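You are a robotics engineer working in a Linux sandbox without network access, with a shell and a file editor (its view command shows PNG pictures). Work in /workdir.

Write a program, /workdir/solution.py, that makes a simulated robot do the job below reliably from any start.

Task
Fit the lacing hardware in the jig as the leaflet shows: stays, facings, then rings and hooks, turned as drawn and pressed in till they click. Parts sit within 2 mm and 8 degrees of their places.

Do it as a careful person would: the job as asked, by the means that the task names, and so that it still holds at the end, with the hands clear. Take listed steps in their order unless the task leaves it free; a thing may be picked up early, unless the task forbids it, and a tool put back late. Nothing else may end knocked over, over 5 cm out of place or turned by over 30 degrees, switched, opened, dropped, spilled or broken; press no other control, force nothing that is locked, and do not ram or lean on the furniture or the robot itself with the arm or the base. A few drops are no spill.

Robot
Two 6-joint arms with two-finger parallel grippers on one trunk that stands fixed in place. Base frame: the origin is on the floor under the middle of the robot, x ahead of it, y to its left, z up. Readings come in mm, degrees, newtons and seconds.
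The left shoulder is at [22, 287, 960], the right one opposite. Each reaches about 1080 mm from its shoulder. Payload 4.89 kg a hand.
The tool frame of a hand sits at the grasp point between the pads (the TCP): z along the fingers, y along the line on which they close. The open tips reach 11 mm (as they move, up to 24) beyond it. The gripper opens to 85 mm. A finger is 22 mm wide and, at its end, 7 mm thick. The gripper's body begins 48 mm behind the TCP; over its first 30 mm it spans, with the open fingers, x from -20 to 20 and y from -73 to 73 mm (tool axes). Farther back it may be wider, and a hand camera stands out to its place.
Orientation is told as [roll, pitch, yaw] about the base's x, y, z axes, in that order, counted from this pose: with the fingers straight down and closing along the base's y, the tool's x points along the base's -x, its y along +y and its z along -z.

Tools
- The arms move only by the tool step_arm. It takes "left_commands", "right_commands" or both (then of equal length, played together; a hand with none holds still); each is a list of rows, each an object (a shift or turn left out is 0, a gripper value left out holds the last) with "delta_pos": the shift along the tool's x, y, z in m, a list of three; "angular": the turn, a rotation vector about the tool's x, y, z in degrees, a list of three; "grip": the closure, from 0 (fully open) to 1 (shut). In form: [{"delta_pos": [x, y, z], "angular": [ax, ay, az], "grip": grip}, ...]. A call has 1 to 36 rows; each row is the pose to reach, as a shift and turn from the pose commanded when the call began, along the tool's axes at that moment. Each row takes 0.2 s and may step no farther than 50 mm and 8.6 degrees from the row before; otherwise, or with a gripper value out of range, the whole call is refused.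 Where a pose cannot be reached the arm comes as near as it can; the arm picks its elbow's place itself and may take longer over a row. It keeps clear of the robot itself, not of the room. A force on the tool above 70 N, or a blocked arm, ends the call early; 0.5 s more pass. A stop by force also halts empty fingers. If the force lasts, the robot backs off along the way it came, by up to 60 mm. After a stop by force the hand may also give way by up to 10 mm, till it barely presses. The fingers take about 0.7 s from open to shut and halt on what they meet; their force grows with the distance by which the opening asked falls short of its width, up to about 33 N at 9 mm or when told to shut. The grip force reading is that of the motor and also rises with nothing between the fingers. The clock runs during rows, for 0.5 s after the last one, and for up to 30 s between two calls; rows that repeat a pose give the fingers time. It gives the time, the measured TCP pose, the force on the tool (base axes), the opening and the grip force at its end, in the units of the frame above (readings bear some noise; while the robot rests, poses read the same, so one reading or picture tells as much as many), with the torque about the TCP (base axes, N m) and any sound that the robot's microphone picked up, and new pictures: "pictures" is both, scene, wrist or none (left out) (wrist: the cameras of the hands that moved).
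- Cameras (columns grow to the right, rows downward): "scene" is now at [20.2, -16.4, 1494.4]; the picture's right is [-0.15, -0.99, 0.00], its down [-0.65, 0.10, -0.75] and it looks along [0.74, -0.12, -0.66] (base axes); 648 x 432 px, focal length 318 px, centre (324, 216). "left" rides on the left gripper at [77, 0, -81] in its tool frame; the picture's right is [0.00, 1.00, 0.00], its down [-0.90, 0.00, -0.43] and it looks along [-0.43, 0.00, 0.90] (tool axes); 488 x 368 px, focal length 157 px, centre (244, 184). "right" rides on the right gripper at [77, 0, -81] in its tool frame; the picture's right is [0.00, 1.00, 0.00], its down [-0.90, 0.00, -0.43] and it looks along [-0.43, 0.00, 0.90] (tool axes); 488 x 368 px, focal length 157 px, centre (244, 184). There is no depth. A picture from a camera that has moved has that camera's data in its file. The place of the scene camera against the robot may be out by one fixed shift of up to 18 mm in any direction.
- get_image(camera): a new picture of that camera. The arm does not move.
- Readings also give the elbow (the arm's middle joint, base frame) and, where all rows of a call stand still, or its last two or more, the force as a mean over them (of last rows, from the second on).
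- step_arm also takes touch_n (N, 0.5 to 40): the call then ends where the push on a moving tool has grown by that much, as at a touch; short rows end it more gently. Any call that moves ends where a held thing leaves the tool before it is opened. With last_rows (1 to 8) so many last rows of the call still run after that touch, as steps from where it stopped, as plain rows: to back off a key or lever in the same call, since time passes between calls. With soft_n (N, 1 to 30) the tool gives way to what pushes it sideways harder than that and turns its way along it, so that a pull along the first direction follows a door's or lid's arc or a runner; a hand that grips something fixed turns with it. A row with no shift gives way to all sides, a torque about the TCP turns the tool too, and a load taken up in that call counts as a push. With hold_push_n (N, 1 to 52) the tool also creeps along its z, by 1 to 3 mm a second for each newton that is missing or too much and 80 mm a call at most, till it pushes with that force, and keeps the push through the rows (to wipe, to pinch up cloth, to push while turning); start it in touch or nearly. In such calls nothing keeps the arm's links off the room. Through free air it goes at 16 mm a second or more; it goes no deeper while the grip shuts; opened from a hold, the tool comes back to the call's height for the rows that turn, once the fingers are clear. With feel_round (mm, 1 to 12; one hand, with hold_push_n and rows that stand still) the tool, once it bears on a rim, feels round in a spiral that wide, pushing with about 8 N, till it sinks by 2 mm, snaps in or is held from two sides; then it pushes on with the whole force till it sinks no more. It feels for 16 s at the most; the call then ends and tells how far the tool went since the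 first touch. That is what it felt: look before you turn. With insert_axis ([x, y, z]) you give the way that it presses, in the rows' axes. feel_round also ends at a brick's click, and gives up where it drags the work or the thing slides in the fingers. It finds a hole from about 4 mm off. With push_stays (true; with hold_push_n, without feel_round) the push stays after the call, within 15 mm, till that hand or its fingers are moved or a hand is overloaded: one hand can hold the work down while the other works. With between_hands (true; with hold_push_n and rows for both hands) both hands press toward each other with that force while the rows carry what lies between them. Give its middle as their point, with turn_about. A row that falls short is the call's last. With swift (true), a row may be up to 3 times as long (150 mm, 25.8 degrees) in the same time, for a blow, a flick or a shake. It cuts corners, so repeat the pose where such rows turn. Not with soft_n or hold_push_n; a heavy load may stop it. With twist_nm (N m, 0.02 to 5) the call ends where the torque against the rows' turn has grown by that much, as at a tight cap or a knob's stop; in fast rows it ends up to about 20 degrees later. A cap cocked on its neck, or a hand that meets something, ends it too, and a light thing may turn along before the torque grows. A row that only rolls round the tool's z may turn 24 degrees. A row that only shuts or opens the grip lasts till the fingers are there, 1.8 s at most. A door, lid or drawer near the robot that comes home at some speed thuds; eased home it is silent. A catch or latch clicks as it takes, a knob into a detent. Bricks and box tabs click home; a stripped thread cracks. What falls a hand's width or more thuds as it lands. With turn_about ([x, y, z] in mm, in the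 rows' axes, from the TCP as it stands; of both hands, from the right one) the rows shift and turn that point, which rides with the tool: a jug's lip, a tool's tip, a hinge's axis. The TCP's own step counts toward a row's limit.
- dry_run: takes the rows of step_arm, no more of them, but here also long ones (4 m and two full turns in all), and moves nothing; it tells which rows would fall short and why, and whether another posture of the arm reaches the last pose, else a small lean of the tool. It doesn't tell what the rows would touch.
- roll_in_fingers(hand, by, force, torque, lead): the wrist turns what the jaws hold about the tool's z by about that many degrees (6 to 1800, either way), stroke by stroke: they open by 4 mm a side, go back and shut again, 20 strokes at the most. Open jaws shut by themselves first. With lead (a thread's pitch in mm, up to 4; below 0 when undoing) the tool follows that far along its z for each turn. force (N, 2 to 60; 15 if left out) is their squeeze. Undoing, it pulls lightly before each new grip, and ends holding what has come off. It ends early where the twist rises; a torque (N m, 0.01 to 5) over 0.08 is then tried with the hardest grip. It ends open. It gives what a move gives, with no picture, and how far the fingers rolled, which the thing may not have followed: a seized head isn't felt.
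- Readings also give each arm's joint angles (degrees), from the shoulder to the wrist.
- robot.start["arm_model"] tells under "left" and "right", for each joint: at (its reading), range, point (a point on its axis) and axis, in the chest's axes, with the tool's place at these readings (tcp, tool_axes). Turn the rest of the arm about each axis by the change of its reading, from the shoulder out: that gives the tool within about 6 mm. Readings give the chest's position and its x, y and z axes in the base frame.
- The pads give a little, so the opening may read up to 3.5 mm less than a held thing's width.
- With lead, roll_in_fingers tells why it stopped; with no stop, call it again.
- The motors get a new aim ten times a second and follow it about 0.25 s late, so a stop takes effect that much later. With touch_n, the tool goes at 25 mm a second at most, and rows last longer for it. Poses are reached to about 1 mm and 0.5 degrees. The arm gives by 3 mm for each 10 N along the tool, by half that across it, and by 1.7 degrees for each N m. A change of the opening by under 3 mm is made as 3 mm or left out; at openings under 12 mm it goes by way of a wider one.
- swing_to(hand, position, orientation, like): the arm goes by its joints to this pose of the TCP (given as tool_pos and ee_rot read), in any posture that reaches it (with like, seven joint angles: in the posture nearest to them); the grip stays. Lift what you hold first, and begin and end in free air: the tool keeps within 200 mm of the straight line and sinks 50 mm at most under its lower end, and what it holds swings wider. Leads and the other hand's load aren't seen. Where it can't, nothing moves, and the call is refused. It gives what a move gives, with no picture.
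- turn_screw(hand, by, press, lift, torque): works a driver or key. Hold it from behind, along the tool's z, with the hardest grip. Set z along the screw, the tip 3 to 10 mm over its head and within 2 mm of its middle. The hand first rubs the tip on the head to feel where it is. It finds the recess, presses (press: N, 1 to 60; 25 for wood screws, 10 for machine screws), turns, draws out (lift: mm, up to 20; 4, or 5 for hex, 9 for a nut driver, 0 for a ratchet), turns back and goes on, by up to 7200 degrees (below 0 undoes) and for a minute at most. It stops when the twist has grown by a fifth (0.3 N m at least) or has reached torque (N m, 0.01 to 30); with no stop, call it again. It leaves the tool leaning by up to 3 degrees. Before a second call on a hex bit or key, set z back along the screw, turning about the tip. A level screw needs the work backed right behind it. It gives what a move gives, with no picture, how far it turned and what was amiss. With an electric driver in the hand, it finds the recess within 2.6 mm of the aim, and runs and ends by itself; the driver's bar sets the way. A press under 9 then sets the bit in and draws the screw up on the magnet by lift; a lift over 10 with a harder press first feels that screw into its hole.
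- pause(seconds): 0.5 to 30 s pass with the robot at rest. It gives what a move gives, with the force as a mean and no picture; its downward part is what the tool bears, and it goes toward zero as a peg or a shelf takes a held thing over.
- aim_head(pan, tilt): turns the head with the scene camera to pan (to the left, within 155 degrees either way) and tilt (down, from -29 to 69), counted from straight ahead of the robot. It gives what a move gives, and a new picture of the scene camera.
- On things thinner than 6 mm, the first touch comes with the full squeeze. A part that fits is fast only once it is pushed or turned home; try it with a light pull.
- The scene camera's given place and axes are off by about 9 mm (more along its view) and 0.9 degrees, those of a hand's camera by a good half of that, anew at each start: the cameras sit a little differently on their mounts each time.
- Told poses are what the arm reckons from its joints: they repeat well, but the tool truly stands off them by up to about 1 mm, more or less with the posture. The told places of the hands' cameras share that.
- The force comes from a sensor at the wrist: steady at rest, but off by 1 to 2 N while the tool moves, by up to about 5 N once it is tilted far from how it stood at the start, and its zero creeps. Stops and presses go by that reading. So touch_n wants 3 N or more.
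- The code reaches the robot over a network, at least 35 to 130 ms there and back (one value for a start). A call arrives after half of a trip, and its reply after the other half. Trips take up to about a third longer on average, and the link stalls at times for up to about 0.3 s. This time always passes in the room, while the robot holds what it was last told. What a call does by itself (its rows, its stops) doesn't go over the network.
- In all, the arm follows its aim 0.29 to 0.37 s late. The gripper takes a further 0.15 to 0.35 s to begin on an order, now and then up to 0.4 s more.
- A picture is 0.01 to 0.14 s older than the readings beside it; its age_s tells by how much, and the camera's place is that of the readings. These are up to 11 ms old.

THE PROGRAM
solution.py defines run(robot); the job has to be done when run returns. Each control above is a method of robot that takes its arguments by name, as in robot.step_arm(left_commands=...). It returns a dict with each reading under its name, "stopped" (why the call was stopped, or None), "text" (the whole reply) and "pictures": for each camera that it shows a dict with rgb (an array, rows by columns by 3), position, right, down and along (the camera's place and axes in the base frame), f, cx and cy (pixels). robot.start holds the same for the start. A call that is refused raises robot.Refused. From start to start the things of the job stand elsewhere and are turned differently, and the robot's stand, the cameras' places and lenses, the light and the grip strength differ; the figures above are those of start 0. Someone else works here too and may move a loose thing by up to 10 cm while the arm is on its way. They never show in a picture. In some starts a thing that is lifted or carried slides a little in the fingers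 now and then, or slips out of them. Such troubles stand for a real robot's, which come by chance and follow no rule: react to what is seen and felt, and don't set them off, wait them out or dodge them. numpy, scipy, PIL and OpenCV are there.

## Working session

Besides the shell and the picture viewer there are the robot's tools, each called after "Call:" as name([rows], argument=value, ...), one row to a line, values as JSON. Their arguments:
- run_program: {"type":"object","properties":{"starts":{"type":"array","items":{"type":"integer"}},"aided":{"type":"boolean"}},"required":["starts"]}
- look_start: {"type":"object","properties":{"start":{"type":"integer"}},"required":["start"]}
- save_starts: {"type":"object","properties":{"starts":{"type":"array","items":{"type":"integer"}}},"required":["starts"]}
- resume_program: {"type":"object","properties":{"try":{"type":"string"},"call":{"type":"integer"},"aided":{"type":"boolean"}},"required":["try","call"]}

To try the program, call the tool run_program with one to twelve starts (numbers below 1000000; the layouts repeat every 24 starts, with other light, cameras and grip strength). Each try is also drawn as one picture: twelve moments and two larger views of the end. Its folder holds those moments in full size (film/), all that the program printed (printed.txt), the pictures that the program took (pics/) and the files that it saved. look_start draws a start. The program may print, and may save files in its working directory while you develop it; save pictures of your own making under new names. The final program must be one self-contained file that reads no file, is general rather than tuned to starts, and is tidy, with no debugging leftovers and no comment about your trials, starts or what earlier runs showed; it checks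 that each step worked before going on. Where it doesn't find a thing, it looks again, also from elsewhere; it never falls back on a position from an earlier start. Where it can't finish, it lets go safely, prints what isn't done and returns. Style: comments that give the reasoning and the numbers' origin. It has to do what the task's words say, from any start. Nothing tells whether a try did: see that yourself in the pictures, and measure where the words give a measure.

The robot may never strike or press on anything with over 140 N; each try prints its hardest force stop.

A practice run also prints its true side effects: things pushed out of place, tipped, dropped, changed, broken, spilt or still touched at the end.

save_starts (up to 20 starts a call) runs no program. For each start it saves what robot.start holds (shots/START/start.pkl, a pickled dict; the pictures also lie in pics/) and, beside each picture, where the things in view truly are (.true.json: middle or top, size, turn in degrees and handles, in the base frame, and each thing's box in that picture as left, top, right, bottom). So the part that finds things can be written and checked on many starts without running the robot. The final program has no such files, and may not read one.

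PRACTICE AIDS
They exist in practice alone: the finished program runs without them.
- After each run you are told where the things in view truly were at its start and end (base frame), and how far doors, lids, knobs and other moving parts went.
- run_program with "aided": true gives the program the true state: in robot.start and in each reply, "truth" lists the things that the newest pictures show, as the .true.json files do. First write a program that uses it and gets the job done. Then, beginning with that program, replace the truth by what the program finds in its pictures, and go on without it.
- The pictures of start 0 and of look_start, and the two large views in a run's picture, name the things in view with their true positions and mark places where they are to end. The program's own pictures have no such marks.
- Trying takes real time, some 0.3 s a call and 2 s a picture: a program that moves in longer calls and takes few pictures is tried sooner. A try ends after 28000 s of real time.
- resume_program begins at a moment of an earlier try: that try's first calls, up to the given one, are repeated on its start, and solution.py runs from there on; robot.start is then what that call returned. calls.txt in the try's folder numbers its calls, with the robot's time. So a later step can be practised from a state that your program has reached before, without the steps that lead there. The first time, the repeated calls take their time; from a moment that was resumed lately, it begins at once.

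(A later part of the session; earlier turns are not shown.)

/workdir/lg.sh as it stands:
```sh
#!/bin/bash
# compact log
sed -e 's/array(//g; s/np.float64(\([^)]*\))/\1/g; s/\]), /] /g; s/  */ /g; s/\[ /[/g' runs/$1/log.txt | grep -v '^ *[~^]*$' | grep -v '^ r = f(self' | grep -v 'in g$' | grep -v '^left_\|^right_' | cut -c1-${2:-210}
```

```bash
cd /workdir && ./lg.sh 033_start49 260 | grep -v '^head\|^chest\|^time' | head -90
```

```text
[861 v0 c0] SEAT 2 ring
[870 v2 c2] inspect [-19.9 -298. 16.3] -> rin [-19.8 -298. 16.1] yaw 32 t5 (2, 1.32) [('bra', [-20.3, -297.8, 16.6] 31.0, 3)]
[870 v2 c2] DO shift_part right pick 8 width 11.8 kind 0 cost 38.7 opening 16.3 pitch 5 lean 1.1 sink 7.8 aimed 1 hole 0
[890 v2 c8] took 12.0 at [-0.2 -0. 0. ] ask 8.0 N 11.9
[894 v2 c9] hover rin [-76.9 -160.5 35.9] yaw 45 t1 [('bra', [-76.5, -159.9, 36.5] 45.0, 2)]
[898 v2 c10] let go [-67.5 -169.9 44.6] F [-0.1, 0.6, 0.4] w 12.0 
[913 v4 c15] inspect [-76.4 -160.6 19.3] -> rin [-75.8 -160.5 18.2] yaw 46 t0 HOLE (2, 2.0) [('bra', [-76.6, -159.9, 18.5] 45.0, 0)]
[913 v4 c15] DO fit_part left pick 0 width 11.8 kind 0 cost 27.8 opening 19.8 lean 0
[935 v4 c22] took 12.0 at [-0.2 0. -0.6] ask 8.0 N 11.0
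[940 v4 c23] hover rin [24.8 59.9 43.8] yaw 90 t0 [('bra', [23.6, 59.2, 43.3] 88.0, 1)]
PLAY 14 {'touch_n': 4} aim [37. 60.3 56. ] meas [37. 60.3 56. ] F [0.3, -0.8, 1.3] 12.0 12.0 944.1 None
PLAY 1 {} aim [37. 60.3 56.1] meas [37. 60.3 56.1] F [0.4, -0.5, 1.3] 12.0 26.4 945.1 None
PLAY 4 {'hold_push_n': 22} aim [37.5 59.9 54.3] meas [37.5 59.9 54.3] F [-3.7, 1.2, 20.5] 12.0 26.9 946.6 snap
left joints allow a turn about the tool's z of: [180.0, -160.0]
heard: snap
[947 v4 c26] press (22,) [37.5 59.9 54.3] F [-3.7, 1.2, 20.5] w 12.0 {'heard': 'snap'}
[947 v4 c26] let go [37.5 59.9 54.3] F [-3.7, 1.2, 20.5] w 12.0 {'heard': 'snap'}
PLAY 1 {} aim [37.6 59.8 54.4] meas [37.7 59.8 54.4] F [0.8, -0.8, 0.6] 17.2 0.1 949.2 None
PLAY 1 {} aim [37.6 60.1 76.3] meas [37.5 60.5 76. ] F [0.6, -0.9, 0.6] 17.2 0.0 951.6 None
PLAY 4 {} aim [37.6 60.1 76.3] meas [37.5 60.5 76. ] F [0.6, -0.9, 0.6] 17.2 0.0 951.6 None
[952 v4 c29] SEAT 3 ring
[968 v6 c32] inspect [35.7 -143.6 16.8] -> rin [36.8 -143.4 17.6] yaw -178 t7 (2, 2.07) [('bra', [36.4, -143.7, 18.4] -177.0, 8)]
[968 v6 c32] DO shift_part right pick 8 width 11.8 kind 0 cost 28.7 opening 19.8 pitch 0 lean 0.4 sink 8 aimed 1 hole 5
[992 v6 c39] took 12.0 at [0.2 0.1 0.2] ask 8.0 N 11.4
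[996 v6 c40] hover rin [-27.1 -206.9 36.3] yaw 180 t1 [('bra', [-27.5, -206.8, 37.5] -180.0, 2)]
[999 v6 c41] let go [-26.9 -195.2 43.8] F [-0.8, 0.3, 0.7] w 12.0 the force on the tool ch 
[1010 v8 c45] inspect [-27. -207.1 19.2] -> rin [-26.8 -207.2 18.2] yaw 179 t0 HOLE (2, 1.9) [('bra', [-27.5, -207.8, 18.5] 180.0, 0)]
[1010 v8 c45] DO fit_part right pick 0 width 11.8 kind 0 cost 27.8 opening 19.8 lean 0
[1028 v8 c51] took 12.0 at [0.2 0.1 -0.1] ask 8.0 N 11.3
[1033 v8 c52] hover rin [-25.1 59.3 44.4] yaw -90 t0 [('bra', [-24. , 59.2, 45.4] -90.0, 1)]
PLAY 14 {'touch_n': 4} aim [-36.8 60. 54.8] meas [-36.6 59.9 55.6] F [-0.4, 0.7, 2.0] 12.0 11.5 1036.5 None
PLAY 1 {} aim [-36.7 60. 55. ] meas [-36.6 59.9 55.5] F [-0.6, 0.5, 2.8] 12.0 26.5 1037.7 None
PLAY 4 {'hold_push_n': 22} aim [-36.2 60.4 55.1] meas [-36.2 60.4 55.1] F [-4.8, -1.7, 21.4] 12.0 27.1 1039.2 None
right joints allow a turn about the tool's z of: [150.0, -200.0]
[1039 v8 c55] press (22,) [-36.2 60.4 55.1] F [-4.8, -1.7, 21.4] w 12.0 
[1039 v8 c55] let go [-36.2 60.4 55.1] F [-4.8, -1.7, 21.4] w 12.0 
PLAY 1 {} aim [-36.2 60.3 55.2] meas [-36.2 60.2 55.5] F [-0.4, 1.1, 0.3] 17.2 0.2 1041.7 None
MISS right [-37.1 60. 64.6] [-36.3 60.3 77.2] [0.1 0.2 0.1] [794.4 95.6 90. 26.1] [26.1, 68.4, 0.0, 29.0, 97.7, 90.1, 26.0]
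PLAY 1 {} aim [-36.2 60.3 77.2] meas [-35.9 60.2 77.3] F [-0.5, 1.1, -0.4] 17.2 0.1 1044.2 None
PLAY 4 {} aim [-36.2 60.3 77.2] meas [-35.9 60.2 77.3] F [-0.5, 1.1, -0.4] 17.2 0.1 1044.2 None
[1060 v10 c61] inspect [-24.9 60. 28.2] -> rin [-24.7 59.9 30.7] yaw -89 t4 (2, 1.76) [('bra', [-24.4, 60.1, 31.4] -90.0, 1)]
[1072 v10 c65] press (30,) [-35.8 59.9 58.5] F [-8.6, 2.5, 29.1] w 0.0 {'heard': 'snap'}
[1075 v10 c67] PRESSED 30 True
[1075 v10 c67] SEAT 4 ring
[1090 v12 c70] inspect [109.1 -186.5 4.3] -> rin [108.7 -186.5 4.6] yaw -179 t35 (2, 1.61) [('bra', [109.5, -186.5, 4.4] 176.0, 40)]
[1100 v14 c72] inspect [122.5 -220.2 4.9] -> rin [122.3 -220.3 5. ] yaw -53 t60 (2, 1.77) [('bra', [122.6, -220.5, 5.4] -54.0, 60)]
[1100 v14 c72] DO shift_part right pick 15 width 28.7 kind 1 cost 69.2 opening 33.2 pitch -75 lean 0.2 sink 8.9 aimed 1 hole 0
[1115 v14 c78] took 27.2 at [-0.2 0.1 -0.4] ask 24.8 N 7.3
[1124 v14 c80] hover rin [-68.9 -159. 36.5] yaw -30 t0 [('bra', [-66.5, -158.9, 36.5] -42.0, 3)]
[1126 v14 c81] let go [-85.5 -150. 44.7] F [-0.9, -1.0, 0.8] w 27.2 the force on the tool ch 
[1140 v16 c85] inspect [-68.9 -159.8 18.3] -> rin [-66.5 -160.3 22.2] yaw -38 t32 (2, 1.88) [('bra', [-66.6, -159.9, 22.5] -36.0, 29)]
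[1151 v16 c89] press (5,) [-75. -169.3 52. ] F [-2.7, 0.0, 4.0] w 0.0 
[1152 v16 c90] PRESSED 5 False
[1164 v18 c93] inspect [-66.5 -160.3 22.2] -> rin [-66.9 -160.4 22.2] yaw -31 t30 (2, 1.51) [('bra', [-66.6, -159.9, 22.5] -33.0, 26)]
[1164 v18 c93] DO shift_part right pick 0 width 28.7 kind 1 cost 47.4 opening 36.7 pitch 30 lean 0 sink 5.5 aimed 1 hole 0
[1182 v18 c99] took 28.8 at [-0. 0. 0.2] ask 24.8 N 9.0
[1185 v18 c100] hover rin [-69.5 -159.7 36.2] yaw -30 t0 [('bra', [-69.5, -158.9, 37.5] -32.0, 4)]
[1189 v18 c101] let go [-73.4 -157.1 45.4] F [-0.9, 0.8, -0.1] w 28.8 
[1202 v21 c106] inspect [-69. -159.7 21.7] -> rin [-68.9 -159. 18.2] yaw -30 t0 HOLE (3, 1.23) [('bra', [-68.6, -158.9, 18.5] -29.0, 0)]
[1202 v21 c106] DO fit_part left pick 0 width 11.8 kind 0 cost 27.8 opening 19.8 lean 0
[1226 v21 c113] took 12.0 at [0.2 -0. 0.2] ask 8.0 N 11.2
[1231 v21 c114] hover rin [24.7 36.1 43.6] yaw 90 t0 [('bra', [24.7, 36.3, 41.3] 90.0, 1)]
PLAY 14 {'touch_n': 4} aim [36.6 36.2 58.1] meas [36.6 36.2 58.1] F [-0.2, -1.2, 1.4] 12.0 10.6 1234.0 None
PLAY 1 {} aim [36.6 36.2 58.1] meas [36.6 36.2 58.2] F [0.0, -1.2, 0.7] 12.0 27.2 1235.2 None
PLAY 2 {'hold_push_n': 26, 'feel_round': 4, 'insert_axis': [0.0002562619842620323, 0.0016341137336506578, 0.999998632000115]} aim [34.6 36.3 55. ] meas [34.6 36.3 55. ] F [0.3, -0.8, 3.5] 12.0 27.5 1247.3 snap
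left joints allow a turn about the tool's z of: [190.0, -160.0]
the left tool went since the first touch: [-2.1, 0.5, -2.8]
heard: snap
stopped in row 2 (left hand): it sank and bears again, or is held from two sides; the commanded pose is now the measured one
[1247 v21 c117] press (26,) 4 [34.6 36.3 55. ] F [0.3, -0.8, 3.5] w 12.0 it sank and bears again, {'first touch': [-2.1, 0.5, -2.8], 'heard': 'snap'}
[1247 v21 c117] let go [34.6 36.3 55. ] F [0.3, -0.8, 3.5] w 12.0 it sank and bears again, {'first touch': [-2.1, 0.5, -2.8], 'heard': 'snap'}
PLAY 1 {} aim [34.6 36.3 55. ] meas [34.7 34.9 54.8] F [1.6, -4.4, 3.2] 16.5 0.1 1249.0 None
PLAY 4 {} aim [34.8 36.4 76.7] meas [35.2 36.6 76.1] F [0.4, -1.3, 0.4] 17.2 0.0 1250.5 None
END fitted 5 laid 4 sim 1250 real 348 cpu 28 mem 224
```

```bash
cd /workdir && ls && ls src tmp | head -100 && wc -l src/*.py && cat mk.sh exp1.py
```

```text
ba0.py
ba1.py
exp1.py
exp2.py
exp3.py
exp_collect.py
exp_ins.py
exp_strip.py
geo.py
lg.sh
lib0.py
lib1.py
mk.sh
off.py
pe.py
pe0.py
pe1.py
pe2.py
pe3.py
pe4.py
pics
pl.py
runs
shots
solution.py
src
st.py
start0
sv.py
t4.py
t7.py
t9.py
tmp
view.py
src:
a_base.py
b_hand.py
c_parts.py
d_find.py
d_strip.py
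dev.py
e_plan.py
y_job.py
z_run.py

tmp:
M0.pkl
a.png
a.txt
a1.py
a2.py
a3.py
a4.py
a5.py
a6.py
b.png
b.txt
b1.py
b2.py
b3.py
b4.py
b5.py
b6.py
bra.txt
c1.py
c2.py
cal1.py
cal2.py
e1.py
e2.py
e3.py
e4.py
e5.py
ed.py
edit1.py
edit2.py
edit3.py
g1.py
g2.py
h1.py
h2.py
hookcases.pkl
hookfeats.pkl
hyp.pkl
k1.py
k2.py
k3.py
k4.py
k5.py
m1.py
m2.py
n1.pkl
n1.py
n2.py
n3.py
n3a.txt
n3b.txt
pl2.py
poses.pkl
q.py
r1.out
r1.py
s1.py
s2.py
s3.py
s4.py
s5.py
s6.py
s7.py
so.py
so2.py
src_backup1
src_backup2
src_backup3
src_backup4
src_backup5
src_backup6
src_backup7
src_backup8
st1.py
stat.py
t1.py
t2.py
t3.py
t4.py
t4b.py
t5.py
t6.py
t7.py
t8.py
v.png
v1.py
v2.py
   360 src/a_base.py
   288 src/b_hand.py
   223 src/c_parts.py
   120 src/d_find.py
    80 src/d_strip.py
   102 src/dev.py
   299 src/e_plan.py
   587 src/y_job.py
    12 src/z_run.py
  2071 total
#!/bin/bash
# usage: mk.sh exp.py  -> solution.py (dev build)
cd /workdir; cat src/[a-y]_*.py src/dev.py "$@" > solution.py; python3 -c "import ast;ast.parse(open('solution.py').read())"
def run(robot):
    job = Job(Counted(robot))
    def work():
        job.work()
        job.leave()
    guarded(job, work)
```

```bash
cd /workdir && cp -r src tmp/src_backup9 && cat src/a_base.py
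```

```text
import contextlib
import itertools

import cv2
import numpy as np
from scipy.optimize import least_squares
from scipy.spatial import cKDTree
from scipy.spatial.transform import Rotation

X, Y, Z = np.eye(3)
inv, norm = np.linalg.inv, np.linalg.norm


class Trouble(Exception):
    """A step did not work out; whoever catches this looks again or gives up."""


# ------------------------------------------------------------------ rigid motions
# Poses are 4 x 4 matrices in mm. All helpers take stacks of them as well.

def rigid(axes=np.eye(3), place=(0, 0, 0)):
    axes, place = np.asarray(axes), np.asarray(place)
    pose = np.zeros(np.broadcast_shapes(axes.shape[:-2], place.shape[:-1]) + (4, 4))
    pose[..., :3, :3], pose[..., :3, 3], pose[..., 3, 3] = axes, place, 1
    return pose


def shift(by):
    return rigid(place=by)


def turn(vector):
    """The turn by a rotation vector in degrees."""
    vector = np.asarray(vector, float)
    axes = Rotation.from_rotvec(vector.reshape(-1, 3), degrees=True).as_matrix()
    return rigid(axes.reshape(vector.shape + (3,)))


def twist(six):
    """A turn (degrees) and a shift (mm) as one pose."""
    return shift(six[..., 3:]) @ turn(six[..., :3])


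def turn_of(pose):
    return Rotation.from_matrix(pose[..., :3, :3]).as_rotvec(degrees=True)


def carry(pose, points):
    return points @ np.swapaxes(pose[..., :3, :3], -1, -2) + (
        pose[..., None, :3, 3] if np.ndim(points) > 1 else pose[..., :3, 3])


def unit(v):
    return v / np.maximum(norm(v, axis=-1, keepdims=True), 1e-9)


def dot(a, b):
    return (a * b).sum(-1)


def angle(a, b):
    return np.degrees(np.arccos(np.clip(dot(unit(a), unit(b)), -1, 1)))


def heading(degrees):
    a = np.radians(degrees)
    return np.stack([np.cos(a), np.sin(a), 0 * a], -1)


def bearing(way):
    return np.degrees(np.arctan2(way[..., 1], way[..., 0]))


def first(items):
    return items[0]


def grid(*axes):
    return np.array(list(itertools.product(*axes)), float)


def box_gap(points, boxes):
    """Distance from points to the nearest box; below 0 inside."""
    gap = np.full(points.shape[:-1], np.inf)
    for low, high in boxes:
        x, y, *z = np.moveaxis(np.maximum(low - points, points - high), -1, 0)
        most = np.maximum.reduce([x, y, *z])
        gap = np.minimum(gap, np.where(most < 0, most, np.sqrt(sum(np.maximum(out, 0) ** 2 for out in (x, y, *z)))))
    return gap


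# ------------------------------------------------------------------ the work board
# Board frame: origin on the bench under the middle of the jig, y toward TOE, z up.
# The sizes were measured on the board itself, by triangulation and by touch.

BOARD_TOP, RACK_TOP, TRAY_TOP, JIG_FLOOR, JIG_RIM, FACING_TOP = 8, 16, 19, 24, 28, 29
BENCH_EDGE = -133
WHITE, WOOD, CREAM = (225, 225, 225), (185, 150, 105), (220, 220, 208)
STEEL, SLATE, LEATHER = (215, 215, 218), (80, 85, 90), (160, 95, 70)
FIXTURES = [  # x from, to; y from, to; top; colour
    (BENCH_EDGE, 600, -900, 900, 0, WHITE),
    (-100, 100, -305, 355, BOARD_TOP, WOOD),
    (-80, 80, -123, 123, 13, WOOD),
    (-93, 93, -291, -145, TRAY_TOP, CREAM),
    (-72, 72, -115, 115, JIG_FLOOR, STEEL),
    (-72, 72, 60, 115, JIG_RIM, SLATE),
    (-72, 72, -115, -53, JIG_RIM, SLATE),
] + [(-100, 100, y - 4, y + 4, RACK_TOP, WOOD) for y in (169, 239, 307)]
# The rest of the bench belongs to other work: a boot, a counter and machines behind the
# board, more boots on the right, the leaflet's stand on the left. The arms stay out of it.
OTHER_WORK = [(188, 600, -165, 140, 70), (198, 600, -60, 140, 185), (198, 600, -280, 900, 4),
              (203, 600, -280, 900, 75), (300, 600, -900, 900, 330), (-10, 600, -900, -520, 160),
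              (-100, 600, 380, 900, 40), (40, 110, 380, 900, 200)]
LEAFLET_FOOT, LEAFLET_TOP = np.array([(-93, 380, 0), (57, 380, 267)])  # the near edge of the leaning card
SOLIDS, KEEP_OUT = (np.array([[(b[0], b[2], -50), (b[1], b[3], b[4])] for b in boxes], float)
                    for boxes in (FIXTURES, OTHER_WORK))

HOLE_RIM = 3.9  # all holes are 4 to 5 mm wide, so this far out lies their bright rim
TRAY_HOLES = grid(-72 + 45 * np.arange(4), -165 - 36 * np.arange(4), [TRAY_TOP])
# A row has eight holes at 24 mm from TOE on, and bends outward toward the collar.
ROW_Y, ROW_BEND, ROW_X = 84 - 24 * np.arange(8), np.array([0, 0, 0, 0, .2, 1.5, 4.2, 8.25]), 31
RACK_Y = 242
STRIP_OUTLINE = np.array([  # of a far strip, from the line of its first holes
    (-6.5, 102.2), (8.5, 102.2), (14.2, 97), (14.5, 67), (15.3, 36), (17.1, 0), (20.3, -34), (27.2, -67),
    (34.6, -95.5), (29, -104.2), (7.5, -104.2), (-1.4, -95.5), (-6.7, -67), (-10.7, -34), (-12.1, 0), (-12.1, 97)])
STRIPS = {"stay": dict(thick=2, rack_x=23, seat=JIG_FLOOR, colour=WHITE),
          "facing": dict(thick=3, rack_x=72, seat=JIG_FLOOR + 2, colour=LEATHER)}


def other_work_gap(points):
    """Distance from points to the things that are no part of the job."""
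    edge = LEAFLET_TOP - LEAFLET_FOOT
    off = points - LEAFLET_FOOT - edge * np.clip((points - LEAFLET_FOOT) @ edge / (edge @ edge), 0, 1)[..., None]
    return np.minimum(box_gap(points, KEEP_OUT), norm(np.minimum(off, (np.inf, 0, np.inf)), axis=-1))


def row_holes(side):
    """A strip's holes in its own frame; side is -1 for the near row, 1 for the far."""
    return np.stack([side * ROW_BEND, ROW_Y, 0 * ROW_Y], -1)


def jig_holes(side, height):
    return row_holes(side) + (side * ROW_X, 0, height)


# ------------------------------------------------------------------ the arm's build

DOWN = rigid(np.diag([-1., 1., -1.]))  # fingers down, as the readings count from it
CAMERA = rigid([[0, -.9026, -.4305], [1, 0, 0], [0, -.4305, .9026]], (77, 0, -81))
# Lengths from robot.start["arm_model"], for the left arm; the right is its mirror image.
SHOULDER, SIDESTEP, UPPER_ARM, FOREARM, WRIST, TOOL = (60, 420, 960), 134, 425, 392, 100, 242


def tip_reach(width):
    """How far the fingertips stand beyond the TCP: they swing on 57.5 mm links."""
    return 11 + np.sqrt(57.5 ** 2 - (width / 2 - 5.5) ** 2) - 44


def finger_boxes(width):
    """Both pads (22 x 7 mm) and the fingers behind them (16 x 13 mm), in the tool frame."""
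    end, near = tip_reach(width), width / 2
    boxes = np.array([[(-11, near, end - 38), (11, near + 7, end)],
                      [(-8, near, end - 45), (8, near + 13, end - 6)]])
    return np.concatenate([boxes, np.sort(boxes * (1, -1, 1), axis=1)])


def finger_sweep(width, opening):
    """Points on the open fingers' outsides, and on the ends of the pads when they are shut."""
    pad, finger = finger_boxes(opening)[:2]
    points = np.vstack([grid(np.linspace(-11, 11, 5), [pad[1, 1]], pad[1, 2] - np.array([0, 5, 11, 20])),
                        grid((-8, 0, 8), [finger[1, 1]], finger[1, 2] - np.array([0, 6, 14, 25])),
                        grid(np.linspace(-11, 11, 5), (width / 2, width / 2 + 7), [tip_reach(width)]),
                        grid((-11, 11), [width / 2], tip_reach(width) - np.array([5, 11, 20]))])
    return np.vstack([points, points * (1, -1, 1)])


def hand_balls(width, pads=False):
    """Knuckles, body, cable box, camera, wrist and, if asked, the pads as balls: x, y, z, radius."""
    end = tip_reach(width)
    balls = [(0, s * y, z, r) for s in (-1, 1) for y, z, r in ((width / 2 + 14, end - 52, 17), (48, -55, 24))]
    balls += [(0, 0, -75, 36), (0, 0, -110, 42), (0, 0, -160, 46), (0, 0, -205, 52), (0, 0, -TOOL, 62),
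              (-42, 0, -95, 28), (82, 0, -92, 30)]
    if pads:
        balls += [(x, s * (width / 2 + 4), end - z, 6) for x in (-7, 7) for s in (-1, 1) for z in (5, 20)]
    return np.array(balls)


def wrist_frame(mirror, place, along):
    """The arm's plane and the axis of the last joint but one, for a TCP and its z."""
    along = along * mirror
    centre = place * mirror - TOOL * along - SHOULDER
    radius = np.maximum(np.hypot(centre[..., 0], centre[..., 1]), SIDESTEP)
    outward = heading(np.degrees(np.arctan2(centre[..., 1], centre[..., 0]) + np.arcsin(SIDESTEP / radius)))
    across = np.cross(Z, outward)
    return centre, outward, across, unit(np.cross(along, across)), along


def arm_plane(end, outward):
    """For the forearm's end: its distance from the shoulder, the upper arm's lean and the elbow's bend (radians)."""
    out, up = dot(end, outward), end[..., 2]
    stretch = np.hypot(out, up)
    elbow = np.arccos(np.clip((stretch ** 2 - UPPER_ARM ** 2 - FOREARM ** 2) / (2 * UPPER_ARM * FOREARM), -1, 1))
    lift = np.arctan2(out, up) - np.arctan2(FOREARM * np.sin(elbow), UPPER_ARM + FOREARM * np.cos(elbow))
    return stretch, lift, elbow


def posture(mirror, pose):
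    """For poses in the base frame: the arm's stretch (mm) and its last three joints."""
    centre, outward, across, link, along = wrist_frame(mirror, pose[..., :3, 3], pose[..., :3, 2])
    stretch, lift, elbow = arm_plane(centre - WRIST * link, outward)
    bend = np.degrees(lift + elbow + np.arctan2(link[..., 2], dot(link, outward)))
    x = pose[..., :3, 0] * mirror
    roll = np.degrees(np.arctan2(dot(x, np.cross(along, link)), -dot(x, link)))
    return stretch, bend, angle(-along, across), roll


def arm_balls(mirror, pose):
    """For poses in the base frame: the middles of balls of 65 mm that cover the wrist's link and the forearm."""
    centre, outward, across, link, _ = wrist_frame(mirror, pose[..., :3, 3], pose[..., :3, 2])
    end = centre - WRIST * link + SIDESTEP * across
    slope = sum(arm_plane(end, outward)[1:])[..., None]
    forearm = [end - back * (outward * np.sin(slope) + Z * np.cos(slope)) for back in (0, 80, 160, 240)]
    return (np.stack([centre - WRIST * link] + forearm, -2) + SHOULDER) * mirror


def rolled_pose(mirror, place, along, roll):
    """The pose at a TCP and its z in which the last joint reads roll."""
    link, z = wrist_frame(mirror, place, along)[3:]
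    roll = np.radians(roll)[..., None]
    x = (np.cross(z, link) * np.sin(roll) - link * np.cos(roll)) * mirror
    return rigid(np.stack([x, np.cross(along, x), along], -1), place)


# ------------------------------------------------------------------ pictures

class View:
    """A picture with the pose of its camera (right, down, along) in the board frame."""

    CLEAR_ROWS = 196  # the fingers never reach higher in a hand camera's picture

    def __init__(self, picture, pose, tool=None):
        self.rgb = np.asarray(picture["rgb"], np.uint8)
        self.pose, self.tool, self.f = pose, tool, picture["f"]
        # OpenCV counts from the middle of the first pixel, the cameras from its corner.
        self.centre = np.array([picture["cx"], picture["cy"]]) - .5

    @property
    def eye(self):
        return self.pose[:3, 3]

    def pixels(self, points):
        local = (points - self.eye) @ self.pose[:3, :3]
        return self.centre + self.f * local[..., :2] / np.maximum(local[..., 2:], 1e-3)

    def shows(self, points, border=3, anywhere=False):
        u, v = np.moveaxis(self.pixels(points), -1, 0)
        rows = self.rgb.shape[0] if anywhere or self.tool is None else self.CLEAR_ROWS
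        return (u > border) & (u < self.rgb.shape[1] - border) & (v > border) & (v < rows - border)

    def sample(self, points, image=None):
        return lookup(self.rgb.astype(np.float32) if image is None else image, self.pixels(points))


def lookup(image, pixels):
    """Values of an image between its pixels."""
    flat = pixels.reshape(-1, 2).astype(np.float32)
    padded = np.concatenate([flat, np.zeros((-len(flat) % 1024, 2), np.float32)]).reshape(-1, 1024, 2)
    values = cv2.remap(image, padded, None, cv2.INTER_LINEAR, borderMode=cv2.BORDER_REPLICATE)
    return values.reshape((-1,) + image.shape[2:])[:len(flat)].reshape(pixels.shape[:-1] + image.shape[2:])


def plane(xs, ys, height):
    return np.stack(np.broadcast_arrays(xs[:, None], ys[None, :], height), -1).astype(float)


def match_board(view, span, yaws):
    """Where in a view the board lies, by its colours: the correlation and its pose."""
    cell = 4

    def pattern(rgb):  # brightness and warmth, less what changes slowly with the light
        both = np.dstack([rgb.mean(2), 2 * (rgb[..., 0] - rgb[..., 2])]).astype(np.float32)
        return cv2.GaussianBlur(both, (0, 0), 1) - cv2.GaussianBlur(both, (0, 0), 6)

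    xs, ys = np.arange(-120, 121, cell), np.arange(-320, 371, cell)
    drawn = np.zeros((len(xs), len(ys), 3), np.float32)
    for x0, x1, y0, y1, _, colour in FIXTURES:
        drawn[np.ix_((xs > x0) & (xs < x1), (ys > y0) & (ys < y1))] = colour
    shapes = [(s["rack_x"], RACK_Y, s["colour"]) for s in STRIPS.values()] + [(ROW_X, 0, STEEL)]
    for (x, y, colour), side in itertools.product(shapes, (-1, 1)):
        corners = ((STRIP_OUTLINE + (x, y)) * (side, 1) - (xs[0], ys[0])) / cell
        cv2.fillPoly(drawn, [np.rint(corners[:, ::-1]).astype(np.int32)], colour)
    steps = np.arange(-span, span + 1, cell)
    wide = plane(np.arange(xs[0] - span, xs[-1] + span + 1, cell),
                 np.arange(ys[0] - span, ys[-1] + span + 1, cell), TRAY_TOP)
    best = -1, None
    for yaw in yaws:
        points = carry(turn(Z * yaw), wide)
        seen = pattern(view.sample(points)) * view.shows(points)[..., None]
        fit = cv2.matchTemplate(seen, pattern(drawn), cv2.TM_CCORR_NORMED)
        i, j = np.unravel_index(fit.argmax(), fit.shape)
        if fit[i, j] > best[0]:
            best = fit[i, j], turn(Z * yaw) @ shift((steps[i], steps[j], 0))
    return best


def darkness(seen, cell):
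    """How much darker each spot of a top view is than all of the ring round it."""
    soft = cv2.GaussianBlur(seen, (0, 0), .5 / cell)
    steps = np.rint(heading(np.arange(0, 360, 30))[:, :2] * HOLE_RIM / cell).astype(int)
    around = np.min([np.roll(soft, step, (0, 1)) for step in steps], 0)
    return 1 - (soft + 1) / (around + 1), around


def find_holes(view, holes, reach):
    """Looks for each hole within reach (mm) of its place; gives indices and pixels."""
    cell = .25
    steps = np.arange(-reach - 5, reach + 5.01, cell)
    patch, grey = plane(steps, steps, 0), view.rgb.astype(np.float32).mean(2)
    usable = view.shows(holes, 6) & (angle(view.eye - holes, Z) < 64) & (norm(holes - view.eye, axis=1) < 260)
    found, pixels = [], []
    for k in np.flatnonzero(usable):
        seen = view.sample(holes[k] + patch, grey)
        dark, around = darkness(seen, cell)
        peak = np.unravel_index((dark * (norm(patch, axis=-1) <= reach)).argmax(), dark.shape)
        if dark[peak] < .25:
            continue
        middle = patch[peak]
        for _ in range(3):
            weight = np.clip((1 - seen / around[peak]) / dark[peak] * 1.6 - .3, 0, 1)
            weight *= norm(patch - middle, axis=-1) < HOLE_RIM - .3
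            middle = (patch * weight[..., None]).sum((0, 1)) / weight.sum()
        if 7 < weight.sum() * cell ** 2 < 30:
            found.append(k)
            pixels.append(view.pixels(holes[k] + middle))
    return np.array(found, int), np.reshape(pixels, (-1, 2))


def line_up(view, holes):
    """Shifts a view's camera, by up to 18 mm each way, to where the holes fall on the darkest spots."""
    grey = np.log(view.rgb.astype(np.float32).mean(2) + 12)
    dark = (cv2.GaussianBlur(grey, (0, 0), 5) - cv2.GaussianBlur(grey, (0, 0), 1.5)).clip(0, .3)
    steps = grid(*[np.arange(-18, 19, 1.5)] * 3)
    points = holes - steps[:, None]
    view.pose = shift(steps[(view.sample(points, dark) * view.shows(points)).sum(1).argmax()]) @ view.pose


def fit_holes(views, pose, holes, doubt, reach=3):
    """Moves a thing with holes, within its doubt (3 turns, 3 shifts), to where views show it.

    Gives the pose and the number of sightings that agree with it to 0.6 pixels.
    """
    def misses(x):
        places = carry(pose @ twist(x), holes)
        return np.concatenate([view.pixels(places[k]) - pixels for view, (k, pixels) in zip(views, found)])

    x = np.zeros(6)
    for reach, scale in ((reach, 1), (2, .2)):
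        found = [find_holes(view, carry(pose @ twist(x), holes), reach) for view in views]
        x = least_squares(lambda x: np.r_[misses(x).ravel(), .15 * x / doubt], x, loss="soft_l1", f_scale=scale).x
    return pose @ twist(x), int((norm(misses(x), axis=1) < .6).sum())
```

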